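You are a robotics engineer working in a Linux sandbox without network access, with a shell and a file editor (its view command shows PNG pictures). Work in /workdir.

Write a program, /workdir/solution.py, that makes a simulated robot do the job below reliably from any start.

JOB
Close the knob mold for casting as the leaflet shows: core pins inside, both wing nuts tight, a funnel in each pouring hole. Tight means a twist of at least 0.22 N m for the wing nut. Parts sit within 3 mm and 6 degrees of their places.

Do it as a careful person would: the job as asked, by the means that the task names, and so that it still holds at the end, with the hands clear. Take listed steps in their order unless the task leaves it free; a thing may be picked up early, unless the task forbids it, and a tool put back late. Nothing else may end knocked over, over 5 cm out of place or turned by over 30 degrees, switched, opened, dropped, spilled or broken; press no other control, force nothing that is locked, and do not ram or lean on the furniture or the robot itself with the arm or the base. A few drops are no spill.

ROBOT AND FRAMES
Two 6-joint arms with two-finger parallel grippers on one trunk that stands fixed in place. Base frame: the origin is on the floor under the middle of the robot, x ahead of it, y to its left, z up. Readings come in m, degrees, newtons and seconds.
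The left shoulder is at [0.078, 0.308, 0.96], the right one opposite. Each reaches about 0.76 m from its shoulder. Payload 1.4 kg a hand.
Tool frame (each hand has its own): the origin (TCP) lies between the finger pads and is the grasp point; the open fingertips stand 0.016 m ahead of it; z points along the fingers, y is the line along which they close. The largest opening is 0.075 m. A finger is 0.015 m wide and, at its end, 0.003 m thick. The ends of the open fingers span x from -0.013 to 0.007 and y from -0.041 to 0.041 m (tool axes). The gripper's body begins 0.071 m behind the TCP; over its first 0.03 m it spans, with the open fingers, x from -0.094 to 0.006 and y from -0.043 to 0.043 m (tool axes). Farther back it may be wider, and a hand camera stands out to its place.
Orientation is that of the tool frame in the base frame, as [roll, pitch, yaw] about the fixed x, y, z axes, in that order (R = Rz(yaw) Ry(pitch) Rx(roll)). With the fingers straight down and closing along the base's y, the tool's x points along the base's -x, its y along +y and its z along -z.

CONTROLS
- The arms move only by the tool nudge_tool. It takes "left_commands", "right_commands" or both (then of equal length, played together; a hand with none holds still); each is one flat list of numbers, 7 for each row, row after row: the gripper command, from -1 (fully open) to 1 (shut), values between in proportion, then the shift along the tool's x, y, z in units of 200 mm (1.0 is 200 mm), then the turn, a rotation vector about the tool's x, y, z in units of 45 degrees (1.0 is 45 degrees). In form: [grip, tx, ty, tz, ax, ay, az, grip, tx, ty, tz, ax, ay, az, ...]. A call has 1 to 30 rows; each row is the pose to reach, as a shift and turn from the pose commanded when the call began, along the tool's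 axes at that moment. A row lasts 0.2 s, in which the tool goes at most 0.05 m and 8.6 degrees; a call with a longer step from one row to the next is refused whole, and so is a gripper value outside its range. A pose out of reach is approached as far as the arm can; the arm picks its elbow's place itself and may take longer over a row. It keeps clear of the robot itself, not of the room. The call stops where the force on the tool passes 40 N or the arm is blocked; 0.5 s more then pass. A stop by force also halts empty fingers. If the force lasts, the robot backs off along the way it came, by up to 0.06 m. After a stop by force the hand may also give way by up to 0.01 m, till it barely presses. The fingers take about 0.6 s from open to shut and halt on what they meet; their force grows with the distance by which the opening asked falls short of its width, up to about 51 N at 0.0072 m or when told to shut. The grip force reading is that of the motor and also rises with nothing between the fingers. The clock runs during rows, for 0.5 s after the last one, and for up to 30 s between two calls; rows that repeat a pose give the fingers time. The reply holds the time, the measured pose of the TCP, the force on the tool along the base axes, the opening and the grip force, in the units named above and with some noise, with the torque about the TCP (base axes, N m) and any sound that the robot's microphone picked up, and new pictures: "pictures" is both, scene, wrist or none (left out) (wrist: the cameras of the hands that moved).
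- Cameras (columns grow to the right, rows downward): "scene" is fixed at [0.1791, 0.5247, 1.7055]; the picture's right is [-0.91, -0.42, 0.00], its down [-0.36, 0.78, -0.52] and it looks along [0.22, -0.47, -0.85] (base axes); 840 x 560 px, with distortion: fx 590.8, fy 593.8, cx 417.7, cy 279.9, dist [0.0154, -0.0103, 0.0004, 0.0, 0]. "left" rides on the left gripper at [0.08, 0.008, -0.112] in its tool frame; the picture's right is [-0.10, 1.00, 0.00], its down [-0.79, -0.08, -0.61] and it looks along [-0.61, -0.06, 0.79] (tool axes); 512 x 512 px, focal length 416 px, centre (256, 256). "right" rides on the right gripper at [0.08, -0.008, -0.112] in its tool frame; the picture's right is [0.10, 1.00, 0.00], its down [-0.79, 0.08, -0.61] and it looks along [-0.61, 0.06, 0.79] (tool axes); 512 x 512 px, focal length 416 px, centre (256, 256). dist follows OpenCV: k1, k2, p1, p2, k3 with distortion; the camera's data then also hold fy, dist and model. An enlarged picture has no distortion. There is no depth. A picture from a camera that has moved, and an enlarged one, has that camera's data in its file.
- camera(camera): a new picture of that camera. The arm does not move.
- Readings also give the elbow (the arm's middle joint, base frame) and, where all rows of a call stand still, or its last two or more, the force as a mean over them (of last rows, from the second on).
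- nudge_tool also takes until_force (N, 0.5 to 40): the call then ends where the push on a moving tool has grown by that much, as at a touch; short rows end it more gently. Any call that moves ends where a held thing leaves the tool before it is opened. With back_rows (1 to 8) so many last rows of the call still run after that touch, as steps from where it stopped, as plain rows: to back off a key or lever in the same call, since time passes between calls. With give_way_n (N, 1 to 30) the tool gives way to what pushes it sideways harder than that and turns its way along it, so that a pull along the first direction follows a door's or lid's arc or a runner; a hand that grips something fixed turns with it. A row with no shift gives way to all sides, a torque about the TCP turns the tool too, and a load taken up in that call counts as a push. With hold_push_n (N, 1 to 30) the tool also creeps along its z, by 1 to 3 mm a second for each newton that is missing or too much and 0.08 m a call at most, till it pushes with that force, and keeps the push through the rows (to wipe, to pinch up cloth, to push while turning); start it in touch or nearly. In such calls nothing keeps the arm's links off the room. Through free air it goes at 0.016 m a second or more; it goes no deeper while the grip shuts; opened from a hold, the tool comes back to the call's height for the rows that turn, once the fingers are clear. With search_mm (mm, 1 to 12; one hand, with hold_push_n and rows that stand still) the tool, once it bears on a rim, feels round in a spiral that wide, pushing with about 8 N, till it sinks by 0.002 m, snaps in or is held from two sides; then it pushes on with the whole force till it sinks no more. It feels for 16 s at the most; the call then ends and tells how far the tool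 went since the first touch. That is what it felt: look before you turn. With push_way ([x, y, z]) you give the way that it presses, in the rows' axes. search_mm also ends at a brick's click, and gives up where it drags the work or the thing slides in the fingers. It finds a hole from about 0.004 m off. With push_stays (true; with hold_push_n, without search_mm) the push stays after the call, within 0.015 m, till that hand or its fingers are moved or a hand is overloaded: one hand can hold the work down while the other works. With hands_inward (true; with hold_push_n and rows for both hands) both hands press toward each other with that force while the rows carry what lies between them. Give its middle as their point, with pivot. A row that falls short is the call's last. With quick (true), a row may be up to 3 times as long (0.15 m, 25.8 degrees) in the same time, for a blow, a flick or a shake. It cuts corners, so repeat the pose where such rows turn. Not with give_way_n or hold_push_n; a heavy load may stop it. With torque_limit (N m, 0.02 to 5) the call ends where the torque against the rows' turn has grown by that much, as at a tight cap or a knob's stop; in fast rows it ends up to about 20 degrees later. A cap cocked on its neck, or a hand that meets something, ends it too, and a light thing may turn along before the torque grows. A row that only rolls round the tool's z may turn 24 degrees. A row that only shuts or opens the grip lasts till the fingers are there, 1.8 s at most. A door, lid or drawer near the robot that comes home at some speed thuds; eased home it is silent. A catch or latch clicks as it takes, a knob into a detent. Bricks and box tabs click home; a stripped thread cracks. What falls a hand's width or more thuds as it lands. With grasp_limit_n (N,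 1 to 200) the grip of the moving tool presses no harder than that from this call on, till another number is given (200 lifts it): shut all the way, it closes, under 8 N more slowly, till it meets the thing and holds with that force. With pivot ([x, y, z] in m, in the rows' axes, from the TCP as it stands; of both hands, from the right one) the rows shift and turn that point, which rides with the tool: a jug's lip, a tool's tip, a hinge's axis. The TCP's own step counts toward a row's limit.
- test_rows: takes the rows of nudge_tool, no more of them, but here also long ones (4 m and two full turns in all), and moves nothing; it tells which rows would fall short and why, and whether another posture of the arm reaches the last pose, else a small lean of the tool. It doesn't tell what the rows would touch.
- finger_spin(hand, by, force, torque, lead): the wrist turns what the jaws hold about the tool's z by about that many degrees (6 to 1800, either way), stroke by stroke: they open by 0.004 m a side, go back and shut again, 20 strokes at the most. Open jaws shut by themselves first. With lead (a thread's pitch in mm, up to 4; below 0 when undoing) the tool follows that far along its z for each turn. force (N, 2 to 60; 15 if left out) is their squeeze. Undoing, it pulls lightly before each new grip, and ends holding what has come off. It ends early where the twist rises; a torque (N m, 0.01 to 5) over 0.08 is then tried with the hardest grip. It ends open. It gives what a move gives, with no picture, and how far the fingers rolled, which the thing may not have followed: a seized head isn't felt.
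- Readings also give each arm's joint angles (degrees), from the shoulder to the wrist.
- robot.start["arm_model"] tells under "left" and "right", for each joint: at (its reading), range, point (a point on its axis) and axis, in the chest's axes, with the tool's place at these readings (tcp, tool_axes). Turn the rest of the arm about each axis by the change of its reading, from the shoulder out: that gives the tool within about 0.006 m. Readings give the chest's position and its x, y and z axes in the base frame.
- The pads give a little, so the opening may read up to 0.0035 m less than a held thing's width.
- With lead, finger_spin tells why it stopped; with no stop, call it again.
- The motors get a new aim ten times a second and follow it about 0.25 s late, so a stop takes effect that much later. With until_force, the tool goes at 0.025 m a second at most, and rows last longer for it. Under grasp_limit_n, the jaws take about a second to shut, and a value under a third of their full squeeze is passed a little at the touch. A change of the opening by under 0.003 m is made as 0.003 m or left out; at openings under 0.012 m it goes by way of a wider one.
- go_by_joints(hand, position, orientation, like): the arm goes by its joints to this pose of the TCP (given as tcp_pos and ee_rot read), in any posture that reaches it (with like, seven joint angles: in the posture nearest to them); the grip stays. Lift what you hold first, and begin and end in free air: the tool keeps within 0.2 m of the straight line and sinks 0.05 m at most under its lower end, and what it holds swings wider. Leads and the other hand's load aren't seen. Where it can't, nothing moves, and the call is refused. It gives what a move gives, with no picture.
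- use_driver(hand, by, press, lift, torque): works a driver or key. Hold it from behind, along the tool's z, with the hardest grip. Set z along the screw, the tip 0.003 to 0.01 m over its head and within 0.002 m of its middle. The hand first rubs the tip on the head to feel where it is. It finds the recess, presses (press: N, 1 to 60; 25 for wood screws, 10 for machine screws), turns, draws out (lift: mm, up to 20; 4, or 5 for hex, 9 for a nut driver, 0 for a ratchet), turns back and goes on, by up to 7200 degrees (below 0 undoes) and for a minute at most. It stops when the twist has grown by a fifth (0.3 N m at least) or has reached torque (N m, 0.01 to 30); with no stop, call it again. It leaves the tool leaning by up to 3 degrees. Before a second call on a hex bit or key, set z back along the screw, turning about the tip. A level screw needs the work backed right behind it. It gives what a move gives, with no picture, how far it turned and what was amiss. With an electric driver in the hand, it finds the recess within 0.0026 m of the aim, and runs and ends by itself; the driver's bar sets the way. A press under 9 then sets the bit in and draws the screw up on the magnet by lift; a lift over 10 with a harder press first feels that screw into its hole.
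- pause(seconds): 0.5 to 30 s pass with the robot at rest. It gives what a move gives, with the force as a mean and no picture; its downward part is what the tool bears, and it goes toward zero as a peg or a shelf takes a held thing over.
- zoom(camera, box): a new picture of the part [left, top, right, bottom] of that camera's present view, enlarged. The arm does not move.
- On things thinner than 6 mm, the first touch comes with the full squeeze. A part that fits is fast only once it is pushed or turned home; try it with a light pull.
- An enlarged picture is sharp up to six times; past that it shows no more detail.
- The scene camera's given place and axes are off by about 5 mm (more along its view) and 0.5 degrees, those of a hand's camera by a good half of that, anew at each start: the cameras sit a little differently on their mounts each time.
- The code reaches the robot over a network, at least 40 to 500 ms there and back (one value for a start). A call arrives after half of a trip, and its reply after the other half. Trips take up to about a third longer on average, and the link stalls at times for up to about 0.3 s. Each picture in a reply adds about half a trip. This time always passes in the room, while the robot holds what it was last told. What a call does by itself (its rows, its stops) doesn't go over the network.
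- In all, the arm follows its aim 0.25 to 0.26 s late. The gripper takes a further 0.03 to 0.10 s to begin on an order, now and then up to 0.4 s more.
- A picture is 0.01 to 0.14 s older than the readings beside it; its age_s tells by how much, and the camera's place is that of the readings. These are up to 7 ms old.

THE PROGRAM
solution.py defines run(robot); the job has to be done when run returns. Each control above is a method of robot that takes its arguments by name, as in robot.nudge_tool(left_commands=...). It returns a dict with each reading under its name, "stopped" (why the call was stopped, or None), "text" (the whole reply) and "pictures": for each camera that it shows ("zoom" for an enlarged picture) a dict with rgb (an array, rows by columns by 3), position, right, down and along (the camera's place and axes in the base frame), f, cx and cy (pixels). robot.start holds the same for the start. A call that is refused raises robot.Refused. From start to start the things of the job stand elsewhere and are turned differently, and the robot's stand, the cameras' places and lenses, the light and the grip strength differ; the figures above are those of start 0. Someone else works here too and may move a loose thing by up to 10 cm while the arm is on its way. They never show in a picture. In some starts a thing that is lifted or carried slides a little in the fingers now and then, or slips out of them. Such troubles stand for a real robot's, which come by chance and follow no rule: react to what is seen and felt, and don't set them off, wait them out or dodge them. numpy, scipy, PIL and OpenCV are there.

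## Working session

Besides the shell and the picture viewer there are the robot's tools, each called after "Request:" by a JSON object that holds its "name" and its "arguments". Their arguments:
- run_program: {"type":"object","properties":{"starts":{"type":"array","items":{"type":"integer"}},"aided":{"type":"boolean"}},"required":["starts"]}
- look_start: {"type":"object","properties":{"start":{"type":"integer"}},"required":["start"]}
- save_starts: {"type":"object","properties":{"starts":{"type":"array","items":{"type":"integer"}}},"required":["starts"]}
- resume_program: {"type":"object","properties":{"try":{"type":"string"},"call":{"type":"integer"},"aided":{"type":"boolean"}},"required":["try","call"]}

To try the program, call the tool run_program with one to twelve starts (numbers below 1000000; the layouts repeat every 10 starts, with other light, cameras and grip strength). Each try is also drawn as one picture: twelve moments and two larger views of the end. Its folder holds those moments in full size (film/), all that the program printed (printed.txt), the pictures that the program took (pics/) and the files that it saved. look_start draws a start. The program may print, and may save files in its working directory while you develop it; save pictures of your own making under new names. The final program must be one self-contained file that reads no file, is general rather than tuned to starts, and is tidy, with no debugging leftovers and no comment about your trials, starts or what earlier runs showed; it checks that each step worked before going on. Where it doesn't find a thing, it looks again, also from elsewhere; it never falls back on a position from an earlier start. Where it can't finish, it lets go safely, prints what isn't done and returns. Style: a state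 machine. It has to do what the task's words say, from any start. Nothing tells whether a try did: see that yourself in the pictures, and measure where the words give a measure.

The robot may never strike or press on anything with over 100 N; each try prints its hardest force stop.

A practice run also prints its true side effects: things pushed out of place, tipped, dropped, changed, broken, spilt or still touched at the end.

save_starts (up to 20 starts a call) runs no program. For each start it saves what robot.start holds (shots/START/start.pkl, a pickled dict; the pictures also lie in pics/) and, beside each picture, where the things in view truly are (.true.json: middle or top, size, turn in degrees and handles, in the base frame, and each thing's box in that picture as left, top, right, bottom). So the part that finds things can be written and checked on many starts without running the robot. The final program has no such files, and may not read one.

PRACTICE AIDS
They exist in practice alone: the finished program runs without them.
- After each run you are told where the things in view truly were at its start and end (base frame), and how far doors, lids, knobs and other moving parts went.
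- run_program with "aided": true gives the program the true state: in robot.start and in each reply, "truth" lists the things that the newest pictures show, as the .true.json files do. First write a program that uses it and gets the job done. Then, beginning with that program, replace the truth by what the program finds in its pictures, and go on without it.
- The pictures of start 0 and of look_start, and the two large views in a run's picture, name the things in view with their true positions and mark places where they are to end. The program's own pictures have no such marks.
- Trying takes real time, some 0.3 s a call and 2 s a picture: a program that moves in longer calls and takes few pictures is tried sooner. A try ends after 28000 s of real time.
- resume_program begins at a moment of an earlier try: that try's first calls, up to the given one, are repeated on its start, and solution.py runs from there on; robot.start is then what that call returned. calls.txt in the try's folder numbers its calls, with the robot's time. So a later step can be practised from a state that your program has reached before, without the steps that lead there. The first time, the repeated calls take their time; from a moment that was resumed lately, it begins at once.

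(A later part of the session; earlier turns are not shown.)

```bash
cd /workdir && cat src/f_kin.py src/g_arm.py src/h_room.py
```

```text
# ---------------------------------------------------------------- arm kinematics

class Chain:
    """The six joints of one arm, in radians and in the base frame."""

    USED = [0, 1, 3, 4, 5, 6]
    LEAST_BEND = 22 * DEG       # the arm doesn't follow its aim well with a straighter elbow

    def __init__(self, start, hand):
        model = start['arm_model'][hand]
        chest = frame(np.array(start['chest axes'], float).T, start['chest position'])
        self.at = np.array(model['at'])[self.USED] * DEG
        self.range = np.array(model['range'])[self.USED] * DEG
        self.points = apply(chest, np.array(model['point'])[self.USED])
        self.axes = unit(np.array(model['axis'])[self.USED] @ chest[:3, :3].T)
        self.twists = np.zeros((6, 4, 4))
        self.twists[:, :3, :3] = np.cross(np.eye(3), self.axes[:, None])
        self.twists[:, :3, 3] = np.cross(self.points, self.axes)
        U, _, V = np.linalg.svd(np.array(model['tool_axes'], float).T)
        self.tool = chest @ frame(U @ V, model['tcp'])
        foot, shoulder, elbow, wrist = self.points[:4]
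        self.foot = np.array([foot[0], foot[1], shoulder[2]])
        self.lead = norm((shoulder - foot)[:2])
        self.upper, self.fore = norm(elbow - shoulder), norm(wrist - elbow)
        cross = self.points[4] + self.axes[4] * np.dot(self.points[5] - self.points[4], self.axes[4])
        self.neck = norm(cross - wrist)
        self.cross = apply(inv(self.tool), cross)
        self.signs = np.array([np.sign(self.axes[0][2]), 1, 1, 1, 0, -np.sign(self.axes[5] @ self.tool[:3, 2])])
        self.signs[4] = np.sign(self.axes[4] @ np.cross(self.tool[:3, 2], self.axes[3]))
        self.zero = np.zeros(6)
        self.zero = wrap(self.at - self.solve(self.tool))
        self.limits = self.range.T + ((4 * DEG,), (-4 * DEG,))
        self.limits[0, 2] = self.zero[2] + self.LEAST_BEND

    def links(self, q):
        """How each joint's link has moved from where the model has it."""
        angle = (q - self.at)[..., None, None]
        turns = np.eye(4) + np.sin(angle) * self.twists + (1 - np.cos(angle)) * (self.twists @ self.twists)
        return list(accumulate(np.moveaxis(turns, -3, 0), np.matmul))

    def pose(self, q):
        return self.links(q)[-1] @ self.tool

    def solve(self, T, least_bend=0.0):
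        """Joint angles (elbow up) for tool poses; toward a pose out of reach the elbow keeps a least bend."""
        x, z = T[..., :3, 0], T[..., :3, 2]
        cross = T[..., :3, :3] @ self.cross + T[..., :3, 3] - self.foot
        bearing = np.arctan2(cross[..., 1], cross[..., 0])
        out = np.stack([np.cos(bearing), np.sin(bearing), 0 * bearing], -1)
        side = np.cross(EZ, out)
        lean = np.arcsin(np.clip((z * side).sum(-1), -1, 1))
        dip = np.arctan2((z * out).sum(-1), z[..., 2]) % (2 * np.pi)
        r = (cross * out).sum(-1) - self.neck * np.sin(dip) - self.lead
        h = cross[..., 2] - self.neck * np.cos(dip)
        fold = (r * r + h * h - self.upper ** 2 - self.fore ** 2) / (2 * self.upper * self.fore)
        bend = np.arccos(np.clip(fold, -1, np.cos(least_bend)))
        lift = np.arctan2(r, h) - np.arctan2(self.fore * np.sin(bend), self.upper + self.fore * np.cos(bend))
        back = unit(np.cross(side, z))
        roll = np.arctan2((np.cross(x, back) * z).sum(-1), (x * back).sum(-1))
        return np.stack([bearing, lift, bend, dip - lift - bend, lean, roll], -1) * self.signs + self.zero

    def room(self, q):
        """How far (radians) the tightest joint is from its limit; a straight elbow counts as a limit."""
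        room = np.minimum(q - self.range[:, 0], self.range[:, 1] - q).min(-1)
        return np.minimum(room, q[..., 2] - self.zero[2] - self.LEAST_BEND - DEG)

    def clearance(self, q, T):
        """How far the hand's camera, heel and tips stay from the middle line of the arm's own foot and upper arm."""
        bearing, lift = np.moveaxis(((q - self.zero) * self.signs)[..., :2], -1, 0)
        upper = np.stack([np.sin(lift) * np.cos(bearing), np.sin(lift) * np.sin(bearing), np.cos(lift)], -1)
        gaps = []
        for point in ((0.08, 0, -0.112), (-0.08, 0, -0.085), (0, 0, 0)):
            p = T[..., :3, :3] @ point + T[..., :3, 3] - self.foot
            for way, length in ((upper, self.upper), (-EZ, 0.1)):
                along = np.clip((p * way).sum(-1, keepdims=True), 0, length)
                gaps.append(np.linalg.norm(p - along * way, axis=-1))
        return np.min(gaps, axis=0)

    def headroom(self, q, opening):
        """How far the fingers and the gripper's body stay from the zone that the robot keeps clear round its stand."""
        points = [(x * MM, side * (opening / 2 + thick * MM), z * MM, 1)
                  for z, *ends, thick in FINGER_CUTS for x in ends for side in (-1, 1)]
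        world = points @ np.swapaxes(self.pose(q), -1, -2)
        return np.maximum(world[..., 0] - STAND_X - 10 * MM, world[..., 2] - STAND_Z - 28 * MM).min(-1)

    def jacobian(self, q):
        links = np.array(self.links(q))
        T, axes = links[-1] @ self.tool, np.einsum('nij,nj->ni', links[:, :3, :3], self.axes)
        points = np.einsum('nij,nj->ni', links[:, :3, :3], self.points) + links[:, :3, 3]
        return np.vstack([np.cross(axes, T[:3, 3] - points).T, axes.T])


# ---------------------------------------------------------------- one arm

class Setback(Exception):
    """A step did not work out."""


class Arm:
    """An arm and its camera. Poses are true ones; joint angles are as the motors read them."""

    MOUNTS = {'left': ((-28.45, -31.38, 91.8), (80.3, 7.9, -111.6)),
              'right': ((-30.56, -27.78, 81.12), (80.3, -7.9, -111.0))}
    SWING = np.array([1.3, 2.0, 1.8, 1.8, 1.8, 1.8]) * DEG       # enough to take up a joint's friction and play
    STIFFNESS = np.array([80, 80, 80, 10, 10, 10])               # N m to the radian

    def __init__(self, robot, hand):
        self.robot, self.hand = robot, hand
        self.chain = Chain(robot.start, hand)
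        self.reply = robot.start
        self.errors = np.zeros(12)      # joint offsets, shift of the foot, turn of the tool
        self.mount = frame(rot(np.array(self.MOUNTS[hand][0]) * DEG), np.array(self.MOUNTS[hand][1]) * MM)
        self.given_mount = inv(self.reading()) @ camera_pose(robot.start['pictures'][hand])
        self.aim = self.read()          # the joints as last commanded
        self.friction = np.array([0.25, 0.7, 0.55, 0.42, 0.42, 0.42]) * DEG     # how far a motor trails its aim
        self.droop, self.droop_gain = np.zeros(6), np.full(6, 0.5)              # and how far it is off besides
        self.grip = -1.0
        self.load = None                # the thing in the fingers, and its pose in the tool's frame

    # -- readings

    def value(self, name):
        return np.array(self.reply[f'{self.hand}_{name}'], float)

    def reading(self):
        return frame(Rotation.from_euler('xyz', self.value('ee_rot'), degrees=True).as_matrix(), self.value('tcp_pos'))

    def read(self):
        return self.chain.solve(self.reading())

    def opening(self):
        return float(self.value('opening'))

    def pose(self, q=None):
        q, e = self.read() if q is None else q, self.errors
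        return shift(*e[6:9]) @ self.chain.pose(q + e[:6]) @ frame(rot(e[9:]))

    def joints(self, T):
        e = self.errors
        return self.chain.solve(shift(*-e[6:9]) @ T @ frame(rot(-e[9:])), Chain.LEAST_BEND + e[2]) - e[:6]

    def room(self, T, opening=0.05):
        """How far (radians) the arm is from a joint's limit, or from meeting the robot, at each pose."""
        q = self.joints(T)
        limits = np.minimum(self.chain.room(q), self.chain.room(q + self.errors[:6]))
        return np.minimum(limits, np.minimum(self.chain.clearance(q, T) - 0.085, self.chain.headroom(q, opening)) / 0.15)

    # -- pictures

    def snap(self, points):
        """A picture from the hand as the robot gives it, enlarged to the given points, if any."""
        if points is not None:
            pixels = np.clip(View(self.robot.start['pictures'][self.hand], self.pose() @ self.mount).project(points), 0, 511)
            side = float(np.clip(np.ptp(pixels, axis=0).max(), 96, 512))
            corner = np.clip((pixels.min(0) + pixels.max(0) - side) / 2, 0, 512 - side)
            if side < 440:
                return self.robot.zoom(camera=self.hand, box=[int(v) for v in (*corner, *(corner + side))])['pictures']['zoom']
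        return self.robot.camera(camera=self.hand)['pictures'][self.hand]

    def picture(self, points=None):
        """A view from the hand at rest; the hand itself is noted as being in the way."""
        for _ in range(3):
            picture = self.snap(points)
            since = gap(camera_pose(picture), self.reading() @ self.given_mount)
            if norm(since[:3]) < 3 * MM and norm(since[3:]) < 0.3 * DEG:
                break
            note('unrest', since)
            self.reply = self.robot.pause(seconds=1.0)
        view = View(picture, self.pose() @ self.mount)
        view.screens.append((self, gripper_solids(self.opening()), self.pose(), 1.0 * MM))
        return view

    # -- motion

    def follow(self, motor, aim):
        """Where the motors come to stand for an aim."""
        return np.clip(motor, aim - self.droop - self.friction, aim - self.droop + self.friction)

    def send(self, steps, **options):
        """One call, with a row for each step (a pose in the frame of the tool as last commanded)."""
        rows = [(self.grip, *(step[:3, 3] / 0.2), *(rotvec(step[:3, :3]) / (45 * DEG))) for step in steps]
        self.reply = self.robot.nudge_tool(**{f'{self.hand}_commands': np.ravel(rows).tolist()}, **options)
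        if self.load and 'left the tool' in (self.reply['stopped'] or ''):
            self.lost_track()
            raise Setback(f'the {self.load[0].kind.name} slipped out of the fingers')
        return self.reply['stopped']

    def play(self, aims, free=True, **options):
        """Run through aims for the joints, one to a row. Returns why the run was stopped, if it was."""
        rows, last = [], self.aim
        pace = 3 if options.get('quick') else 1
        for q in aims:
            way = gap(self.chain.pose(q), self.chain.pose(last)) / pace
            count = int(max(1, np.ceil(norm(way[:3]) / 0.045), np.ceil(norm(way[3:]) / (8 * DEG))))
            rows += [last + (q - last) * (i + 1) / count for i in range(count)]
            last = q
        motor, side = self.read(), np.zeros(6)
        for first in range(0, len(rows), 30):
            back = inv(self.chain.pose(self.aim))
            stopped = self.send([back @ self.chain.pose(q) for q in rows[first:first + 30]], **options)
            if stopped or 'out of reach' in self.reply['text']:
                self.lost_track()
                return stopped or 'out of reach'
            for self.aim in rows[first:first + 30]:
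                before, motor = motor, self.follow(motor, self.aim)
                side = np.where(motor != before, np.sign(motor - before), side)
        if free:
            miss = np.abs(side) * (motor - self.read())
            self.droop += self.droop_gain * miss
            self.friction = np.clip(self.friction + 0.12 * side * miss * (self.droop_gain < 0.3), 0.1 * DEG, 1.5 * DEG)
            self.droop_gain = np.where(side != 0, np.maximum(0.55 * self.droop_gain, 0.2), self.droop_gain)
        return None

    def lost_track(self):
        self.aim = self.read()
        self.droop_gain = np.full(6, 0.9)

    def lead(self, path):
        """The aims that take the joints along a path, in spite of their friction."""
        motor, aim, aims = self.read(), self.aim, []
        for q in path:
            aim = np.where(np.abs(q - motor) > 0.04 * DEG, q + self.droop + np.sign(q - motor) * self.friction, aim)
            motor = self.follow(motor, aim)
            aims.append(aim)
        return aims

    def sides(self, T):
        """The way that each joint turns on the way down to a pose; idle ones turn so as to undo each other."""
        q = self.joints(T)
        down, jacobian = q - self.joints(raised(T, 0.02)), self.chain.jacobian(q)
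        sides = np.where(down < 0, -1.0, 1.0)
        sides[[0, 4, 5]] = 1, -np.sign(jacobian[:3, 0] @ jacobian[:3, 4]), 1
        return sides

    def stroke(self, T, sides, height=20 * MM, **options):
        """Swing up and come down to a pose, with each joint coming from its side: this repeats closely."""
        q, over = self.joints(T), self.joints(raised(T, height))
        path = [over - sides * self.SWING] * 2 + [over - sides * self.SWING / 2, over, (over + q) / 2, q]
        rise = self.lead([over, over]) if self.pose()[2, 3] < T[2, 3] + height / 2 else []
        return self.play(rise + [p + self.droop + sides * self.friction for p in path], **options)

    def bear(self, T, force):
        """Go to a pose and push down there with a force."""
        q = self.joints(T)
        return self.play([self.lead([q])[0] - force * self.chain.jacobian(q)[2] / self.STIFFNESS], free=False)

    def line(self, a, b, step=25 * MM):
        """Joint angles along the straight line between two poses, without the first."""
        way = gap(b, a)
        count = int(max(1, np.ceil(norm(way[:3]) / step), np.ceil(norm(way[3:]) / (5 * DEG))))
        return list(self.joints(np.array([moved(a, way * (i + 1) / count) for i in range(count)])))

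    def glide(self, T, step=25 * MM, **options):
        return self.play(self.lead(self.line(self.pose(), T, step)), **options)

    def reach(self, T, within=1.0 * MM, tries=3):
        """Glide to a pose in free air, and again while it is missed."""
        for _ in range(tries):
            if self.glide(T, 12 * MM):
                return False
            if norm(gap(self.pose(), T)[:3]) < within:
                return True
        return False

    def set_opening(self, opening, **options):
        self.grip = float(np.clip(1 - 2 * opening / 0.075, -1, 1))
        return self.play([self.aim], free=False, **options)


def calibrate(arms, sightings, landmark):
    """Fit the arms' errors and a level landmark's place to sightings (arm, joints, pose in the camera's frame).

    Returns the landmark's pose and how badly each sighting fits."""
    doubt = np.r_[np.tile(np.r_[np.full(6, 2 * DEG), 5 * MM, 5 * MM, 12 * MM, np.full(3, 0.7 * DEG)], len(arms)), 1, 1, 1]

    def misses(x):
        for arm, errors in zip(arms, x[:-3].reshape(-1, 12)):
            arm.errors = errors
        place = moved(landmark, np.r_[x[-3:-1], 0, 0, 0, x[-1]])
        return np.array([gap(arm.pose(q) @ arm.mount @ seen, place) for arm, q, seen in sightings]) \
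            / np.repeat([1.5 * MM, 0.35 * DEG], 3)

    x = np.r_[np.concatenate([arm.errors for arm in arms]), 0, 0, 0]
    for tolerance in (1e4, 1e4, 4, 4, 4):
        miss = misses(x)
        slope = np.stack([(misses(x + 1e-5 * e) - miss) / 1e-5 for e in np.eye(len(x))], -1)
        weight = (1 + (miss ** 2).mean(1) / tolerance) ** -0.5
        A, b = (slope * weight[:, None, None]).reshape(-1, len(x)), (miss * weight[:, None]).ravel()
        x = x - np.linalg.solve(A.T @ A + np.diag(doubt ** -2.0), A.T @ b + x / doubt ** 2)
    return moved(landmark, np.r_[x[-3:-1], 0, 0, 0, x[-1]]), np.sqrt((misses(x) ** 2).mean(1))


# ---------------------------------------------------------------- what stands on the table

class Thing:
    def __init__(self, kind, pose):
        self.kind, self.pose, self.shape = kind, pose, kind.shape
        self.seat = None        # its pose on the base, once it is put in

    def middle(self):
        return apply(self.pose, self.kind.middle)

    def corners(self, margin=0.0):
        """The corners of a box around the thing."""
        low, high = self.kind.corners.min(0) - margin, self.kind.corners.max(0) + margin
        return apply(self.pose, list(product(*zip(low, high))))


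class Relief:
    """How high things stand over each spot of the table."""

    CELL, ORIGIN, SIZE = 2 * MM, np.array([-0.1, -0.9]), (560, 920)

    def __init__(self, things, board):
        self.board = board
        self.height = np.full(self.SIZE, TABLE_Z, np.float32)
        self.spots = np.stack(np.mgrid[:self.SIZE[0], :self.SIZE[1]], -1) * self.CELL + self.ORIGIN
        ahead, across = np.moveaxis((self.spots - board[:2, 3]) @ board[:2, :2], -1, 0)
        across = np.abs(across)
        self.height[across > np.where(ahead > -0.02, 0.365, 0.42)] = TABLE_Z + 0.08      # whatever stands beside the board
        self.height[across > 0.64] = 2.0                    # the table may end at a wall
        self.height[self.spots[..., 0] < STAND_X] = STAND_Z + 5 * MM
        for thing in things:
            for hull in thing.kind.shape.hulls:
                self._raise(hull, thing.pose)
        self.grown = [cv2.dilate(self.height, cv2.getStructuringElement(cv2.MORPH_ELLIPSE, (size, size)))
                      for size in (3, 7, 15)]

    def floor(self, height):
        """Take every spot to be filled up to a height."""
        self.grown = [np.maximum(grown, np.float32(height)) for grown in self.grown]

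    def _cells(self, points):
        return tuple(np.clip((points[..., k] - float(self.ORIGIN[k])) / self.CELL + 0.5, 0, self.SIZE[k] - 1)
                     .astype(np.int32) for k in range(2))

    def _raise(self, hull, T):
        i, j = self._cells(apply(T, hull.corners))
        window = np.s_[i.min():i.max() + 1, j.min():j.max() + 1]
        normals = hull.planes[:, :3] @ T[:3, :3].T
        up = np.where(np.abs(normals[:, 2]) < 1e-6, 1e-6, normals[:, 2])
        bound = (normals @ T[:3, 3] - hull.planes[:, 3] + 0.3 * MM - self.spots[window] @ normals[:, :2].T) / up
        top, bottom = bound[..., up > 0].min(-1), bound[..., up < 0].max(-1)
        self.height[window] = np.where(top >= bottom, np.maximum(self.height[window], top), self.height[window])

    def at(self, points, level=0):
        return self.grown[level][self._cells(np.asarray(points))]

    def under(self, view, pixel):
        """The spot that lies just under what a pixel shows."""
        points = view.on_level(pixel, np.arange(0.85, TABLE_Z, -2 * MM)[:, None])
        floor = self.height[self._cells(points)]
        first = np.argmax(points[:, 2] < floor + 10 * MM)
        return np.r_[points[first, :2], floor[first]]

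    def lift(self, thing):
        """How far a thing has to be raised to rest on the relief, as far as an error of measurement can explain."""
        points = apply(thing.pose, np.vstack([thing.kind.corners, thing.kind.shape.edges[:, :3]]))
        gaps = points[:, 2] - self.height[self._cells(points)]
        gaps = gaps[gaps > -7 * MM]
        return float(np.clip(-gaps.min(), -6 * MM, 7 * MM)) if len(gaps) else 0.0

    def gaps(self, poses, points, margins=0.0):
        """For each pose, the least height of its points over the relief, grown by 2, 6 and 14 mm."""
        gaps = np.zeros((len(poses), 3))
        points = np.c_[points, np.ones(len(points))].astype(np.float32)
        for first in range(0, len(poses), 200):
            world = points @ np.asarray(poses[first:first + 200], np.float32)[:, :3].transpose(0, 2, 1)
            i, j = self._cells(world)
            cells, bottom = i * self.SIZE[1] + j, world[..., 2] - np.float32(margins)
            for level, grown in enumerate(self.grown):
                gaps[first:first + 200, level] = (bottom - grown.take(cells)).min(1)
        return gaps

    def crowding(self, poses, opening):
        """A cost for each pose of the hand, infinite where it would touch something."""
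        points = gripper_points(opening)
        far = np.linalg.norm(points - (0, 0, 0.015), axis=1) - opening / 2
        margins = 0.04 * np.maximum(far, 0)
        gaps = np.zeros((len(poses), 3))
        for some in (np.s_[::23], np.s_[::1]):
            free = gaps[:, 0] >= 0
            gaps[free] = self.gaps(poses[free], points[some], margins[some])
        return np.where(gaps[:, 0] < 0, np.inf, 3.0 * (gaps[:, 1] < 0) + 0.7 * (gaps[:, 2] < 0))
```

```bash
cd /workdir && cat src/i_plan.py src/k_cell.py
```

```text
# ---------------------------------------------------------------- choosing arm, grasp and way

def strain(arm, poses, opening):
    """A cost for working at each pose of the tool, infinite where the arm can't."""
    room = np.minimum(arm.room(poses, opening), arm.chain.room(arm.joints(raised(poses, 25 * MM))) + 2 * DEG) / DEG
    lean = np.arccos(np.clip(-poses[..., 2, 2], -1, 1)) / DEG
    return np.where(room < 3, np.inf, np.maximum(14 - room, 0) ** 2 / 40 + (lean / 35) ** 2)


class Station:
    """A place where a part is taken up or let go: for each arm and grasp, the best pose of the tool and its cost."""

    def __init__(self, arms, relief, grasps, poses, costs=0.0, slack=0.0):
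        tools = np.asarray(poses)[:, None] @ np.array([grasp.pose for grasp in grasps])
        level = (np.abs(tools[..., 2, 1]) < np.sin(30 * DEG)) & (tools[..., 2, 2] < -np.cos(66 * DEG))
        for i, grasp in enumerate(grasps):
            if grasp.rough:
                level[:, i] &= np.asarray(poses)[:, 2, :3] @ grasp.up > np.cos(30 * DEG)
        table = np.full((len(arms), *level.shape), np.inf)
        openings = np.array([grasp.opening for grasp in grasps])
        for opening in set(openings):
            asked = level & (openings == opening)
            table[:, asked] = [strain(arm, tools[asked], opening) for arm in arms]
            asked = np.isfinite(table).any(0) & (openings == opening)
            table[:, asked] += relief.crowding(raised(tools[asked], slack), opening)
        table += np.reshape(costs, (-1, 1))
        self.costs, best = table.min(1), table.argmin(1)
        self.tools, self.parts = tools[best, np.arange(len(grasps))], np.asarray(poses)[best]


class Leg:
    """One carry: the arm, its grasp, and the part's pose at the end, which is either its seat or a stop on the mat."""

    def __init__(self, arm, grasp, end, final, cost):
        self.arm, self.grasp, self.end, self.final, self.cost = arm, grasp, end, final, cost
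        self.thing = self.start = None      # the part, and its pose at the outset as this grasp sees it


def free_spots(relief, kind, arms):
    """Places on the mat with room for the part: (pose of the spot, its cost), a few turns at each of a few places."""
    x, y, yaw = (a.ravel() for a in np.meshgrid(np.arange(-0.14, 0.14, 0.015), np.arange(-0.3, 0.31, 0.015),
                                                np.arange(12) * np.pi / 6))
    half = np.ptp(apply(kind.rests[0][0], kind.corners), axis=0)[:2] / 2
    footprint = np.array([(u, v, 0) for u in np.linspace(-1, 1, 13) * half[0] for v in np.linspace(-1, 1, 5) * half[1]])
    spots = np.tile(np.eye(4), (len(x), 1, 1))
    spots[:, :3, :3], spots[:, 0, 3], spots[:, 1, 3] = Rotation.from_euler('z', yaw).as_matrix(), x, y
    on_mat = (np.abs(footprint @ spots[:, :2, :3].transpose(0, 2, 1) + spots[:, None, :2, 3]) < (0.15, 0.32)).all((1, 2))
    spots, yaw = relief.board @ spots[on_mat], yaw[on_mat]
    gaps = relief.gaps(spots, footprint)
    clutter = cv2.GaussianBlur(np.clip(relief.height - MAT_Z, 0, 0.05), (0, 0), 18)[relief._cells(spots[:, :3, 3])]
    chosen = []
    for arm in arms:
        reach = np.linalg.norm(spots[:, :2, 3] - arm.chain.foot[:2], axis=1)
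        cost = np.where(gaps[:, 1] < -MM, np.inf, 300 * clutter + (gaps[:, 2] < -MM) + ((reach - 0.39) / 0.08) ** 2)
        for angle in set(yaw):
            left = np.where(yaw == angle, cost, np.inf)
            for _ in range(3):
                best = left.argmin()
                if np.isfinite(left[best]):
                    chosen.append((spots[best], min(0.3 * left[best], 3.0)))
                left[np.linalg.norm(spots[:, :2, 3] - spots[best, :2, 3], axis=1) < 0.09] = np.inf
    return chosen


def plan_carry(arms, relief, kind, grasps, outset, goal, direct):
    """The first leg of the cheapest way to a station, by way of the mat where need be or where it may not be direct.

    outset is the cost of beginning with each arm and grasp."""
    extra = np.array([grasp.cost for grasp in grasps])
    options = [(goal.costs + (0 if direct else np.inf), goal, True)]
    if (outset + extra + options[0][0]).min() > 9:
        stops = []
        for spot, spot_cost in free_spots(relief, kind, arms):
            for rest, puts in kind.rests:
                take = Station(arms, relief, grasps, kind.equals(spot @ rest))
                poses, costs = zip(*((T, 3 * off) for put, off in puts for T in kind.equals(spot @ put)))
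                stops.append((take, take if len(puts) == 1 else Station(arms, relief, grasps, poses, costs), spot_cost + 6))
        for _ in range(3):
            onward = np.min([goal.costs, *(costs for costs, _, _ in options)], axis=0)
            options[1:] = [(put.costs + cost + (take.costs + extra + onward).min(), put, False)
                           for take, put, cost in stops]
    costs, station, final = min(options, key=lambda option: (outset + extra + option[0]).min())
    total = outset + extra + costs
    best = np.unravel_index(total.argmin(), total.shape)
    if not np.isfinite(total[best]):
        return None
    return Leg(arms[best[0]], grasps[best[1]], station.parts[best], final, float(total[best]))


def plan_push(arms, around, relief, thing):
    """An arm, and its poses before and after a push with shut fingers that leaves a thing easier to take; or None.

    The relief around the thing is without it."""
    kind, start = thing.kind, raised(thing.pose, around.lift(thing))
    middle, corners = apply(start, kind.middle), apply(start, kind.corners)
    outline = np.vstack([kind.corners, kind.shape.edges[::3, :3]])
    extra = np.array([grasp.cost for grasp in kind.grasps])

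    def prospect(step):
        ends = [shift(*(middle + step)) @ turn(EZ, yaw * DEG) @ shift(*-middle) @ start for yaw in (-20, 0, 20)]
        far = min(norm((middle + step - arm.chain.foot)[:2]) for arm in arms)
        return np.mean([min((Station(arms, around, kind.grasps, kind.equals(T)).costs + extra).min(), 30 + 200 * abs(far - 0.39))
                        for T in ends])

    def stances(arm, spot):
        axis = np.cross(unit((middle - arm.chain.foot) * (1, 1, 0)), EZ)
        return np.array([shift(*spot) @ shift(z=lean / 12 * MM) @ turn(axis, lean * DEG) @ tool_turn(yaw) @ shift(z=-15 * MM)
                         for lean in range(0, 49, 8) for yaw in range(0, 360, 15)])

    best = np.inf, None
    for angle, length in product(np.arange(0, 360, 15) * DEG, (0.025, 0.05, 0.08)):
        way = np.array([np.cos(angle), np.sin(angle), 0])
        path = np.array([shift(*(way * s)) @ start for s in np.arange(5 * MM, length + 0.01, 5 * MM)])
        end = middle + length * way
        inside = (np.abs(apply(inv(around.board), end)[:2]) < (0.2, 0.36)).all() and end[0] > STAND_X + 0.07
        if not inside or around.gaps(path, outline)[:, 0].min() < -3 * MM:
            continue
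        touch = np.r_[middle[:2] - ((middle - corners) @ way).max() * way[:2], corners[:, 2].min() + 2.5 * MM]
        ways = []
        for arm, spare in product(arms, (8 * MM, 15 * MM, 24 * MM)):
            firsts, lasts = stances(arm, touch - spare * way), stances(arm, touch + (length - spare + 4 * MM) * way)
            costs = np.maximum(strain(arm, firsts, 0.0), strain(arm, lasts, 0.0))
            for poses, room in ((firsts, relief), (raised(firsts, 0.02), relief), ((firsts + lasts) / 2, around), (lasts, around)):
                costs[costs < np.inf] += 0.3 * room.crowding(poses[costs < np.inf], 0.0)
            ways.append((costs.min() + 50 * spare, (arm, firsts[costs.argmin()], lasts[costs.argmin()])))
        cost, push = min(ways, key=lambda option: option[0])
        if cost < best[0]:
            best = min(best, (cost + 20 * length + prospect(length * way), push), key=lambda option: option[0])
    return best[1]


# ---------------------------------------------------------------- the two arms at the table

def note(*words):
    pass


def trace(tag, view, items):
    pass


class Cell:
    """Both arms and all that is known to stand on the table; moves the arms clear of it."""

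    def __init__(self, robot):
        self.robot = robot
        self.arms = [Arm(robot, hand) for hand in ('left', 'right')]
        self.base, self.board, self.leaflet = (Thing(kind, shift(0.38, 0.1, MAT_Z)) for kind in (BASE, BOARD, LEAFLET))
        self.things = [self.base, self.board, self.leaflet]
        self.place_board(self.board.pose)
        self.sightings = []
        self.working = set(self.arms)

    def relief(self, *without, more=()):
        held = [arm.load[0] for arm in self.arms if arm.load]
        return Relief([t for t in (*self.things, *more) if t not in without and t not in held], self.board.pose)

    def missing(self):
        """The kinds of which a part is still to be found."""
        return [kind for kind in PARTS if sum(thing.kind is kind for thing in self.things) < len(kind.seats)]

    def screen(self, view, *without):
        """Note in a view which things may hide others."""
        view.screens = [screen for screen in view.screens if not isinstance(screen[0], Thing)] \
            + [(t, t.shape, t.pose, 0.7 * MM) for t in self.things if t not in (self.board, self.leaflet, *without)]
        return view

    # -- moving

    def route(self, arm, T, relief):
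        """Joint angles that lead to a pose: up, across and down, no higher than need be."""
        points = gripper_points(round(arm.opening(), 3))[::2]
        if arm.load:
            thing, hold = arm.load
            points = np.vstack([points, apply(hold, thing.kind.corners), apply(hold, thing.kind.shape.edges[::3, :3])])
        start = arm.pose()
        low, high = arm.chain.limits
        best = None
        for lift in np.arange(0, 0.3, 0.025):
            level = min(start[2, 3], T[2, 3]) + lift
            a, b = (raised(P, max(0.0, level - P[2, 3])) for P in (start, T))
            up, down = np.clip(arm.line(start, a), low, high), np.clip(arm.line(T, b), low, high)
            count = int(np.abs(down[-1] - up[-1]).max() / (3 * DEG)) + 2
            bulge = np.sin(np.linspace(0, np.pi, count))[:, None].clip(0) ** 0.6 * (0, 1, -1.3, 0.3, 0, 0)
            for stretch in np.arange(0, 41, 10) * DEG:
                across = np.clip(np.linspace(up[-1], down[-1], count) + stretch * bulge, low, high)
                poses = arm.pose(across)
                clear = arm.chain.clearance(across, poses)
                if clear.min() >= min(0.1, clear[0], clear[-1]):
                    break
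            least = relief.gaps(poses, points)[:, 2].min()
            if best is None or least > best[0]:
                best = least, [*up[:-1], *across[::2], *down[::-1], arm.joints(T)]
            if least > 15 * MM:
                break
        return best[1]

    def move(self, arm, T, relief):
        if self.missing():
            relief.floor(MAT_Z + 0.05)
        for _ in range(3):
            stopped = arm.play(arm.lead(self.route(arm, T, relief)))
            if not stopped or norm(gap(arm.pose(), T)[:3]) < 8 * MM:
                return
            arm.glide(raised(arm.pose(), 0.03))
            if stopped != 'out of reach':
                break
        raise Setback('the arm was stopped on its way')

    def travel(self, arm, T, relief=None):
        """Take an arm to a pose, with the other one out of the way."""
        for other in self.working - {arm}:
            self.park(other)
        self.working.add(arm)
        self.move(arm, T, relief or self.relief())

    def park(self, arm):
        foot = arm.chain.foot
        y = np.clip(self.board.pose[1, 3] + 0.45 * np.sign(foot[1]), foot[1] - 0.15, foot[1] + 0.15)
        out = unit((0.19, y - foot[1], 0))
        T = shift(*(foot[:2] + 0.23 * out[:2]), 0.97) @ tool_turn(heading(out) / DEG)
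        self.move(arm, T, self.relief())
        self.working.discard(arm)

    # -- looking

    def outlooks(self, arm, target, distances, relief, pixel=(0, -0.2)):
        """Poses of the tool from which its camera has a point in view."""
        way = arm.mount[:3, :3] @ unit((*pixel, 1))
        poses = np.array([shift(*target) @ tool_turn(yaw, pitch, roll) @ shift(*-(arm.mount[:3, 3] + distance * way))
                          for yaw in range(-180, 180, 20) for pitch in range(-30, 31, 15) for roll in (-25, 0, 25)
                          for distance in distances])
        poses = poses[arm.room(poses) > 8 * DEG]
        points = gripper_points(0.075)[::2]
        return poses[relief.gaps(poses, points)[:, 2] > 30 * MM]

    def sight_base(self, view, starts, radius):
        """The base's pose as one picture has it, or None."""
        fits = []
        for _ in range(2):
            fits += [fit_pose([view], BASE.shape, T, spread(15, 4), 6 * MM)
                     for _, T in search_pose(view, BASE.shape, starts, radius, level=False, keep=4)]
            fit = max(fits, key=lambda f: f.support * min(f.count, 350), default=None)
            note('sight', fit and (round(fit.support, 2), fit.count))
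            if fit is None or fit.support > 0.85:
                break
            starts, radius = [fit.pose @ turn(EZ, angle * DEG) for angle in range(-6, 7, 2)], 0.02
        return fit.pose if fit and fit.support > 0.72 and fit.count > 200 else None

    def place_board(self, T):
        """Note where the board lies; till it is measured, the leaflet is taken to lean right behind it."""
        self.board.pose = frame(rot(EZ * wrap(heading(T[:3, 0]), np.pi)), (*T[:2, 3], MAT_Z))
        self.leaflet.pose = self.board.pose @ shift(0.18, 0, TABLE_Z - MAT_Z)

    def find_base(self, x, y):
        """Look for the base around a spot of the table."""
        relief = self.relief()
        relief.floor(0.88)
        arm = self.overlook(np.array([x, y, MAT_Z]), relief, 0.37)
        if arm is None:
            return False
        view = arm.picture()
        starts = [shift(x + dx, y + dy, MAT_Z) @ turn(EZ, yaw * DEG)
                  for dx, dy in product(np.arange(-0.14, 0.15, 0.07), repeat=2) for yaw in range(0, 180, 8)]
        T = self.sight_base(view, starts, 0.045)
        if T is None:
            return False
        self.sightings = [(arm, arm.read(), inv(view.pose) @ T)]
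        self.base.pose, _ = calibrate(self.arms, self.sightings, frame(levelled(T)[:3, :3], (*T[:2, 3], MAT_Z)))
        self.place_board(self.base.pose @ turn(EZ, np.pi / 2))
        return True

    def learn(self, arm):
        """Learn where an arm and its camera truly are from pictures of the base."""
        relief = self.relief()
        relief.floor(0.86)
        poses = self.outlooks(arm, self.base.middle(), (0.26, 0.34), relief)
        joints = arm.joints(poses)
        apart = np.full(len(poses), np.inf)
        views, mount, good = [], arm.mount, 0
        choice = np.abs(joints - np.median(joints, 0)).sum(1).argmin()
        while good < 7 and len(views) < good + 4:
            apart = np.minimum(apart, np.linalg.norm((joints - joints[choice]) * (2, 2, 1.5, 1, 1, 0.6), axis=1))
            self.travel(arm, poses[choice], relief)
            views.append(arm.picture())
            turns = [self.base.pose @ turn(EZ, angle * DEG) for angle in range(-8, 9, 2)]
            T = self.sight_base(views[-1], turns, 0.05 if good < 2 else 0.025)
            if T is not None:
                self.sightings.append((arm, arm.read(), inv(views[-1].pose) @ T))
                self.base.pose, misses = calibrate(self.arms, self.sightings, self.base.pose)
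                good = sum(miss < 2 and by is arm for miss, (by, _, _) in zip(misses, self.sightings))
            choice = apart.argmax()
        for view in views:
            view.pose, view.screens = mount, []
        fit = max((fit_pose(views, finger_lines(arm.opening()), shift(*start), spread(3, 0.3), 5 * MM, None, np.eye(4))
                   for start in 4 * MM * np.vstack([np.eye(3), -np.eye(3)])), key=lambda f: f.support)
        arm.mount = shift(*-fit.pose[:3, 3]) @ mount
        self.base.pose, misses = calibrate(self.arms, self.sightings, self.base.pose)
        note(arm.hand, 'mount', fit.support, gap(fit.pose, np.eye(4)), (arm.errors[:6] / DEG).round(1).tolist(), arm.errors[6:], misses.round(1).tolist())
        return good >= 4

    def overlook(self, target, relief, distance=0.3, avoid=()):
        """Bring a camera over a point, as steeply as may be but not from the directions to avoid; returns its arm."""
        options = []
        for arm in self.arms:
            poses = self.outlooks(arm, target, (distance,), relief)
            rays = unit((poses @ arm.mount)[:, :3, 3] - target)
            cost = np.arccos(rays[:, 2]) + 0.3 * np.arccos(-poses[:, 2, 2]) + 0.15 * (arm not in self.working) \
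                + 0.05 * np.abs(arm.joints(poses) - arm.read()).sum(1) + 2 * np.maximum(20 * DEG - arm.room(poses), 0)
            for eye in avoid:
                cost += 2 * np.maximum(35 * DEG - np.arccos(np.clip(rays @ unit(eye - target), -1, 1)), 0)
            if len(poses):
                options.append((cost.min(), arm, poses[cost.argmin()]))
        if not options:
            return None
        _, arm, T = min(options, key=lambda option: option[0])
        self.travel(arm, T, relief)
        return arm

    def seated(self, *kinds):
        return [thing for thing in self.things if thing.seat is not None and thing.kind in kinds]

    def free_seats(self, kind):
        """The empty places for a kind of part, lined up with the parts that it has to fit."""
        under = {thing.kind: flat(thing.seat) for thing in self.seated(PINK, TEAL, PLATE)}
        first, second, share = {PIN: (PINK, PINK, 0), TEAL: (PINK, PINK, 0), PLATE: (BASE, TEAL, 0.4),
                                FUNNEL: (PLATE, TEAL, 0.3)}.get(kind, (BASE, BASE, 0))
        a, b = under.get(first, np.eye(4)), under.get(second, np.eye(4))
        return [moved(a, share * gap(b, a)) @ seat for seat in kind.seats
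                if all(norm(gap(seat, thing.seat)[:2]) > 0.01 for thing in self.seated(kind))]

    def due(self):
        """The kind of part that the leaflet asks for next."""
        return next((kind for kind in PARTS if self.free_seats(kind)), None)

    def on_mold(self, point, margin=0.0):
        return (np.abs(apply(inv(self.base.pose), point)[:2]) < BASE.corners.max(0)[:2] + margin).all()

    def mold(self):
        """The base and all that keeps still on it, as one shape."""
        shape = Shape().join(BASE.shape, np.eye(4))
        for thing in self.seated(PINK, PIN, TEAL, PLATE, FUNNEL):
            shape.join(thing.kind.shape, thing.seat)
        return shape

    def move_base(self, T):
        self.base.pose = T
        for thing in self.seated(*PARTS):
            thing.pose = T @ thing.seat

    def spot_mold(self, views, radius=0.0, doubt=5.0):
        """Measure where the mold stands."""
        shape, start = self.mold(), self.base.pose
        for view in views:
            self.screen(view, self.base, *self.seated(PINK, PIN, TEAL, PLATE, FUNNEL))
        prior = spread(doubt * np.array([1, 1, 0.6]), doubt * np.array([0.2, 0.2, 0.6]))
        starts = [start]
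        if radius:
            turns = [start @ turn(EZ, angle * DEG) for angle in range(-6, 7, 2)]
            starts = [T for _, T in search_pose(views[0], shape, turns, radius, keep=2)]
        fit = best_of(fit_pose(views, shape, T, prior, min(3, 1 + doubt) * MM) for T in starts)
        (fit.support < 0.75 or fit.count < 150 or norm(gap(fit.pose, start)[:3]) > 2.5 * MM) and note('mold', fit.support, fit.count, gap(fit.pose, start))
        if fit.support > 0.55:
            self.move_base(fit.pose)
        for view in views:
            self.screen(view)
        return fit.support > 0.55

    def find_mold(self):
        """Look for the mold from above, where it stood and round about. Returns the arm that sees it."""
        shape, eyes, before = self.mold(), [], self.base.pose
        for _ in range(4):
            relief = self.relief()
            relief.floor(MAT_Z + 0.11)
            arm = self.overlook(self.base.middle(), relief, 0.3, eyes)
            view = arm.picture()
            eyes.append(view.pose[:3, 3])
            if self.spot_mold([view], 0.02):
                return arm
            starts = [shift(x, y) @ before @ turn(EZ, yaw * DEG) for x, y in product((-0.07, 0, 0.07), repeat=2)
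                      for yaw in range(-48, 49, 6)]
            self.screen(view, self.base, *self.seated(*PARTS))
            fit = best_of(fit_pose([view], shape, T, spread((15, 15, 3), (1, 1, 4)), 6 * MM)
                          for _, T in search_pose(view, shape, starts, 0.045, keep=4))
            if fit.support > 0.55:
                self.move_base(fit.pose)
                return arm
        raise Setback('the mold is not to be found')

    def spot_load(self, arm, view, fresh=False):
        """Measure how the thing in the fingers sits. Its distance is the least sure, so that is kept unless it slid."""
        thing, hold = arm.load
        tool = arm.pose()
        before = thing.pose = tool @ hold
        if thing.kind in (PINK, TEAL):
            thing.shape = thing.kind.shape.squeezed(min(arm.opening() / MM + 0.2, 53.3) / 56)
        prior = spread((3, 1.5, 3), (3, 5, 3), tool[:3, :3])
        fit = fit_pose([view], thing.shape, before, prior, 2 * MM, thing)
        for pitches, rolls in ((range(-8, 9, 4), [0]), (range(-60, 61, 6), range(-18, 19, 6))):
            if fit.support < 0.75 or fresh and len(rolls) == 1:
                poses = [tool @ turn(EY, a * DEG) @ turn(EX, b * DEG) @ hold for a in pitches for b in rolls]
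                if not thing.kind.small:
                    skew = rotvec(aligning(hold[:3, 1], EY * np.sign(hold[1, 1])))
                    poses += [tool @ shift(z=7 * MM) @ turn(skew, share) @ shift(z=-7 * MM) @ hold
                              for share in np.linspace(0, 1, int(norm(skew) / (2.5 * DEG)) + 1)[1:]]
                found = search_pose(view, thing.shape, poses, 8 * MM, thing, level=False, keep=3)
                fit = best_of([fit, *(fit_pose([view], thing.shape, T, prior, 3 * MM, thing) for _, T in found)])
        step = gap(fit.pose, before)
        slid = np.linalg.norm(view.project(apply(fit.pose, thing.kind.corners))
                              - view.project(apply(before, thing.kind.corners)), axis=1).mean() / view.scale(thing.middle())
        (slid > 0.5 * MM or fit.support < 0.75) and note('load', fit.support, fit.count, slid / MM, np.r_[step[:3] @ tool[:3, :3], step[3:] @ tool[:3, :3]])
        if fit.support < 0.45:
            return False
        if fresh or slid > 0.5 * MM or not thing.kind.small:
            ray = unit(thing.middle() - view.pose[:3, 3])
            deeper = ray * np.dot(apply(fit.pose, thing.kind.middle) - thing.middle(), ray)
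            thing.pose = shift(*(-0.5 * deeper * (thing.kind.small and slid < 2.5 * MM))) @ fit.pose
            arm.load = thing, inv(tool) @ thing.pose
        return True
```

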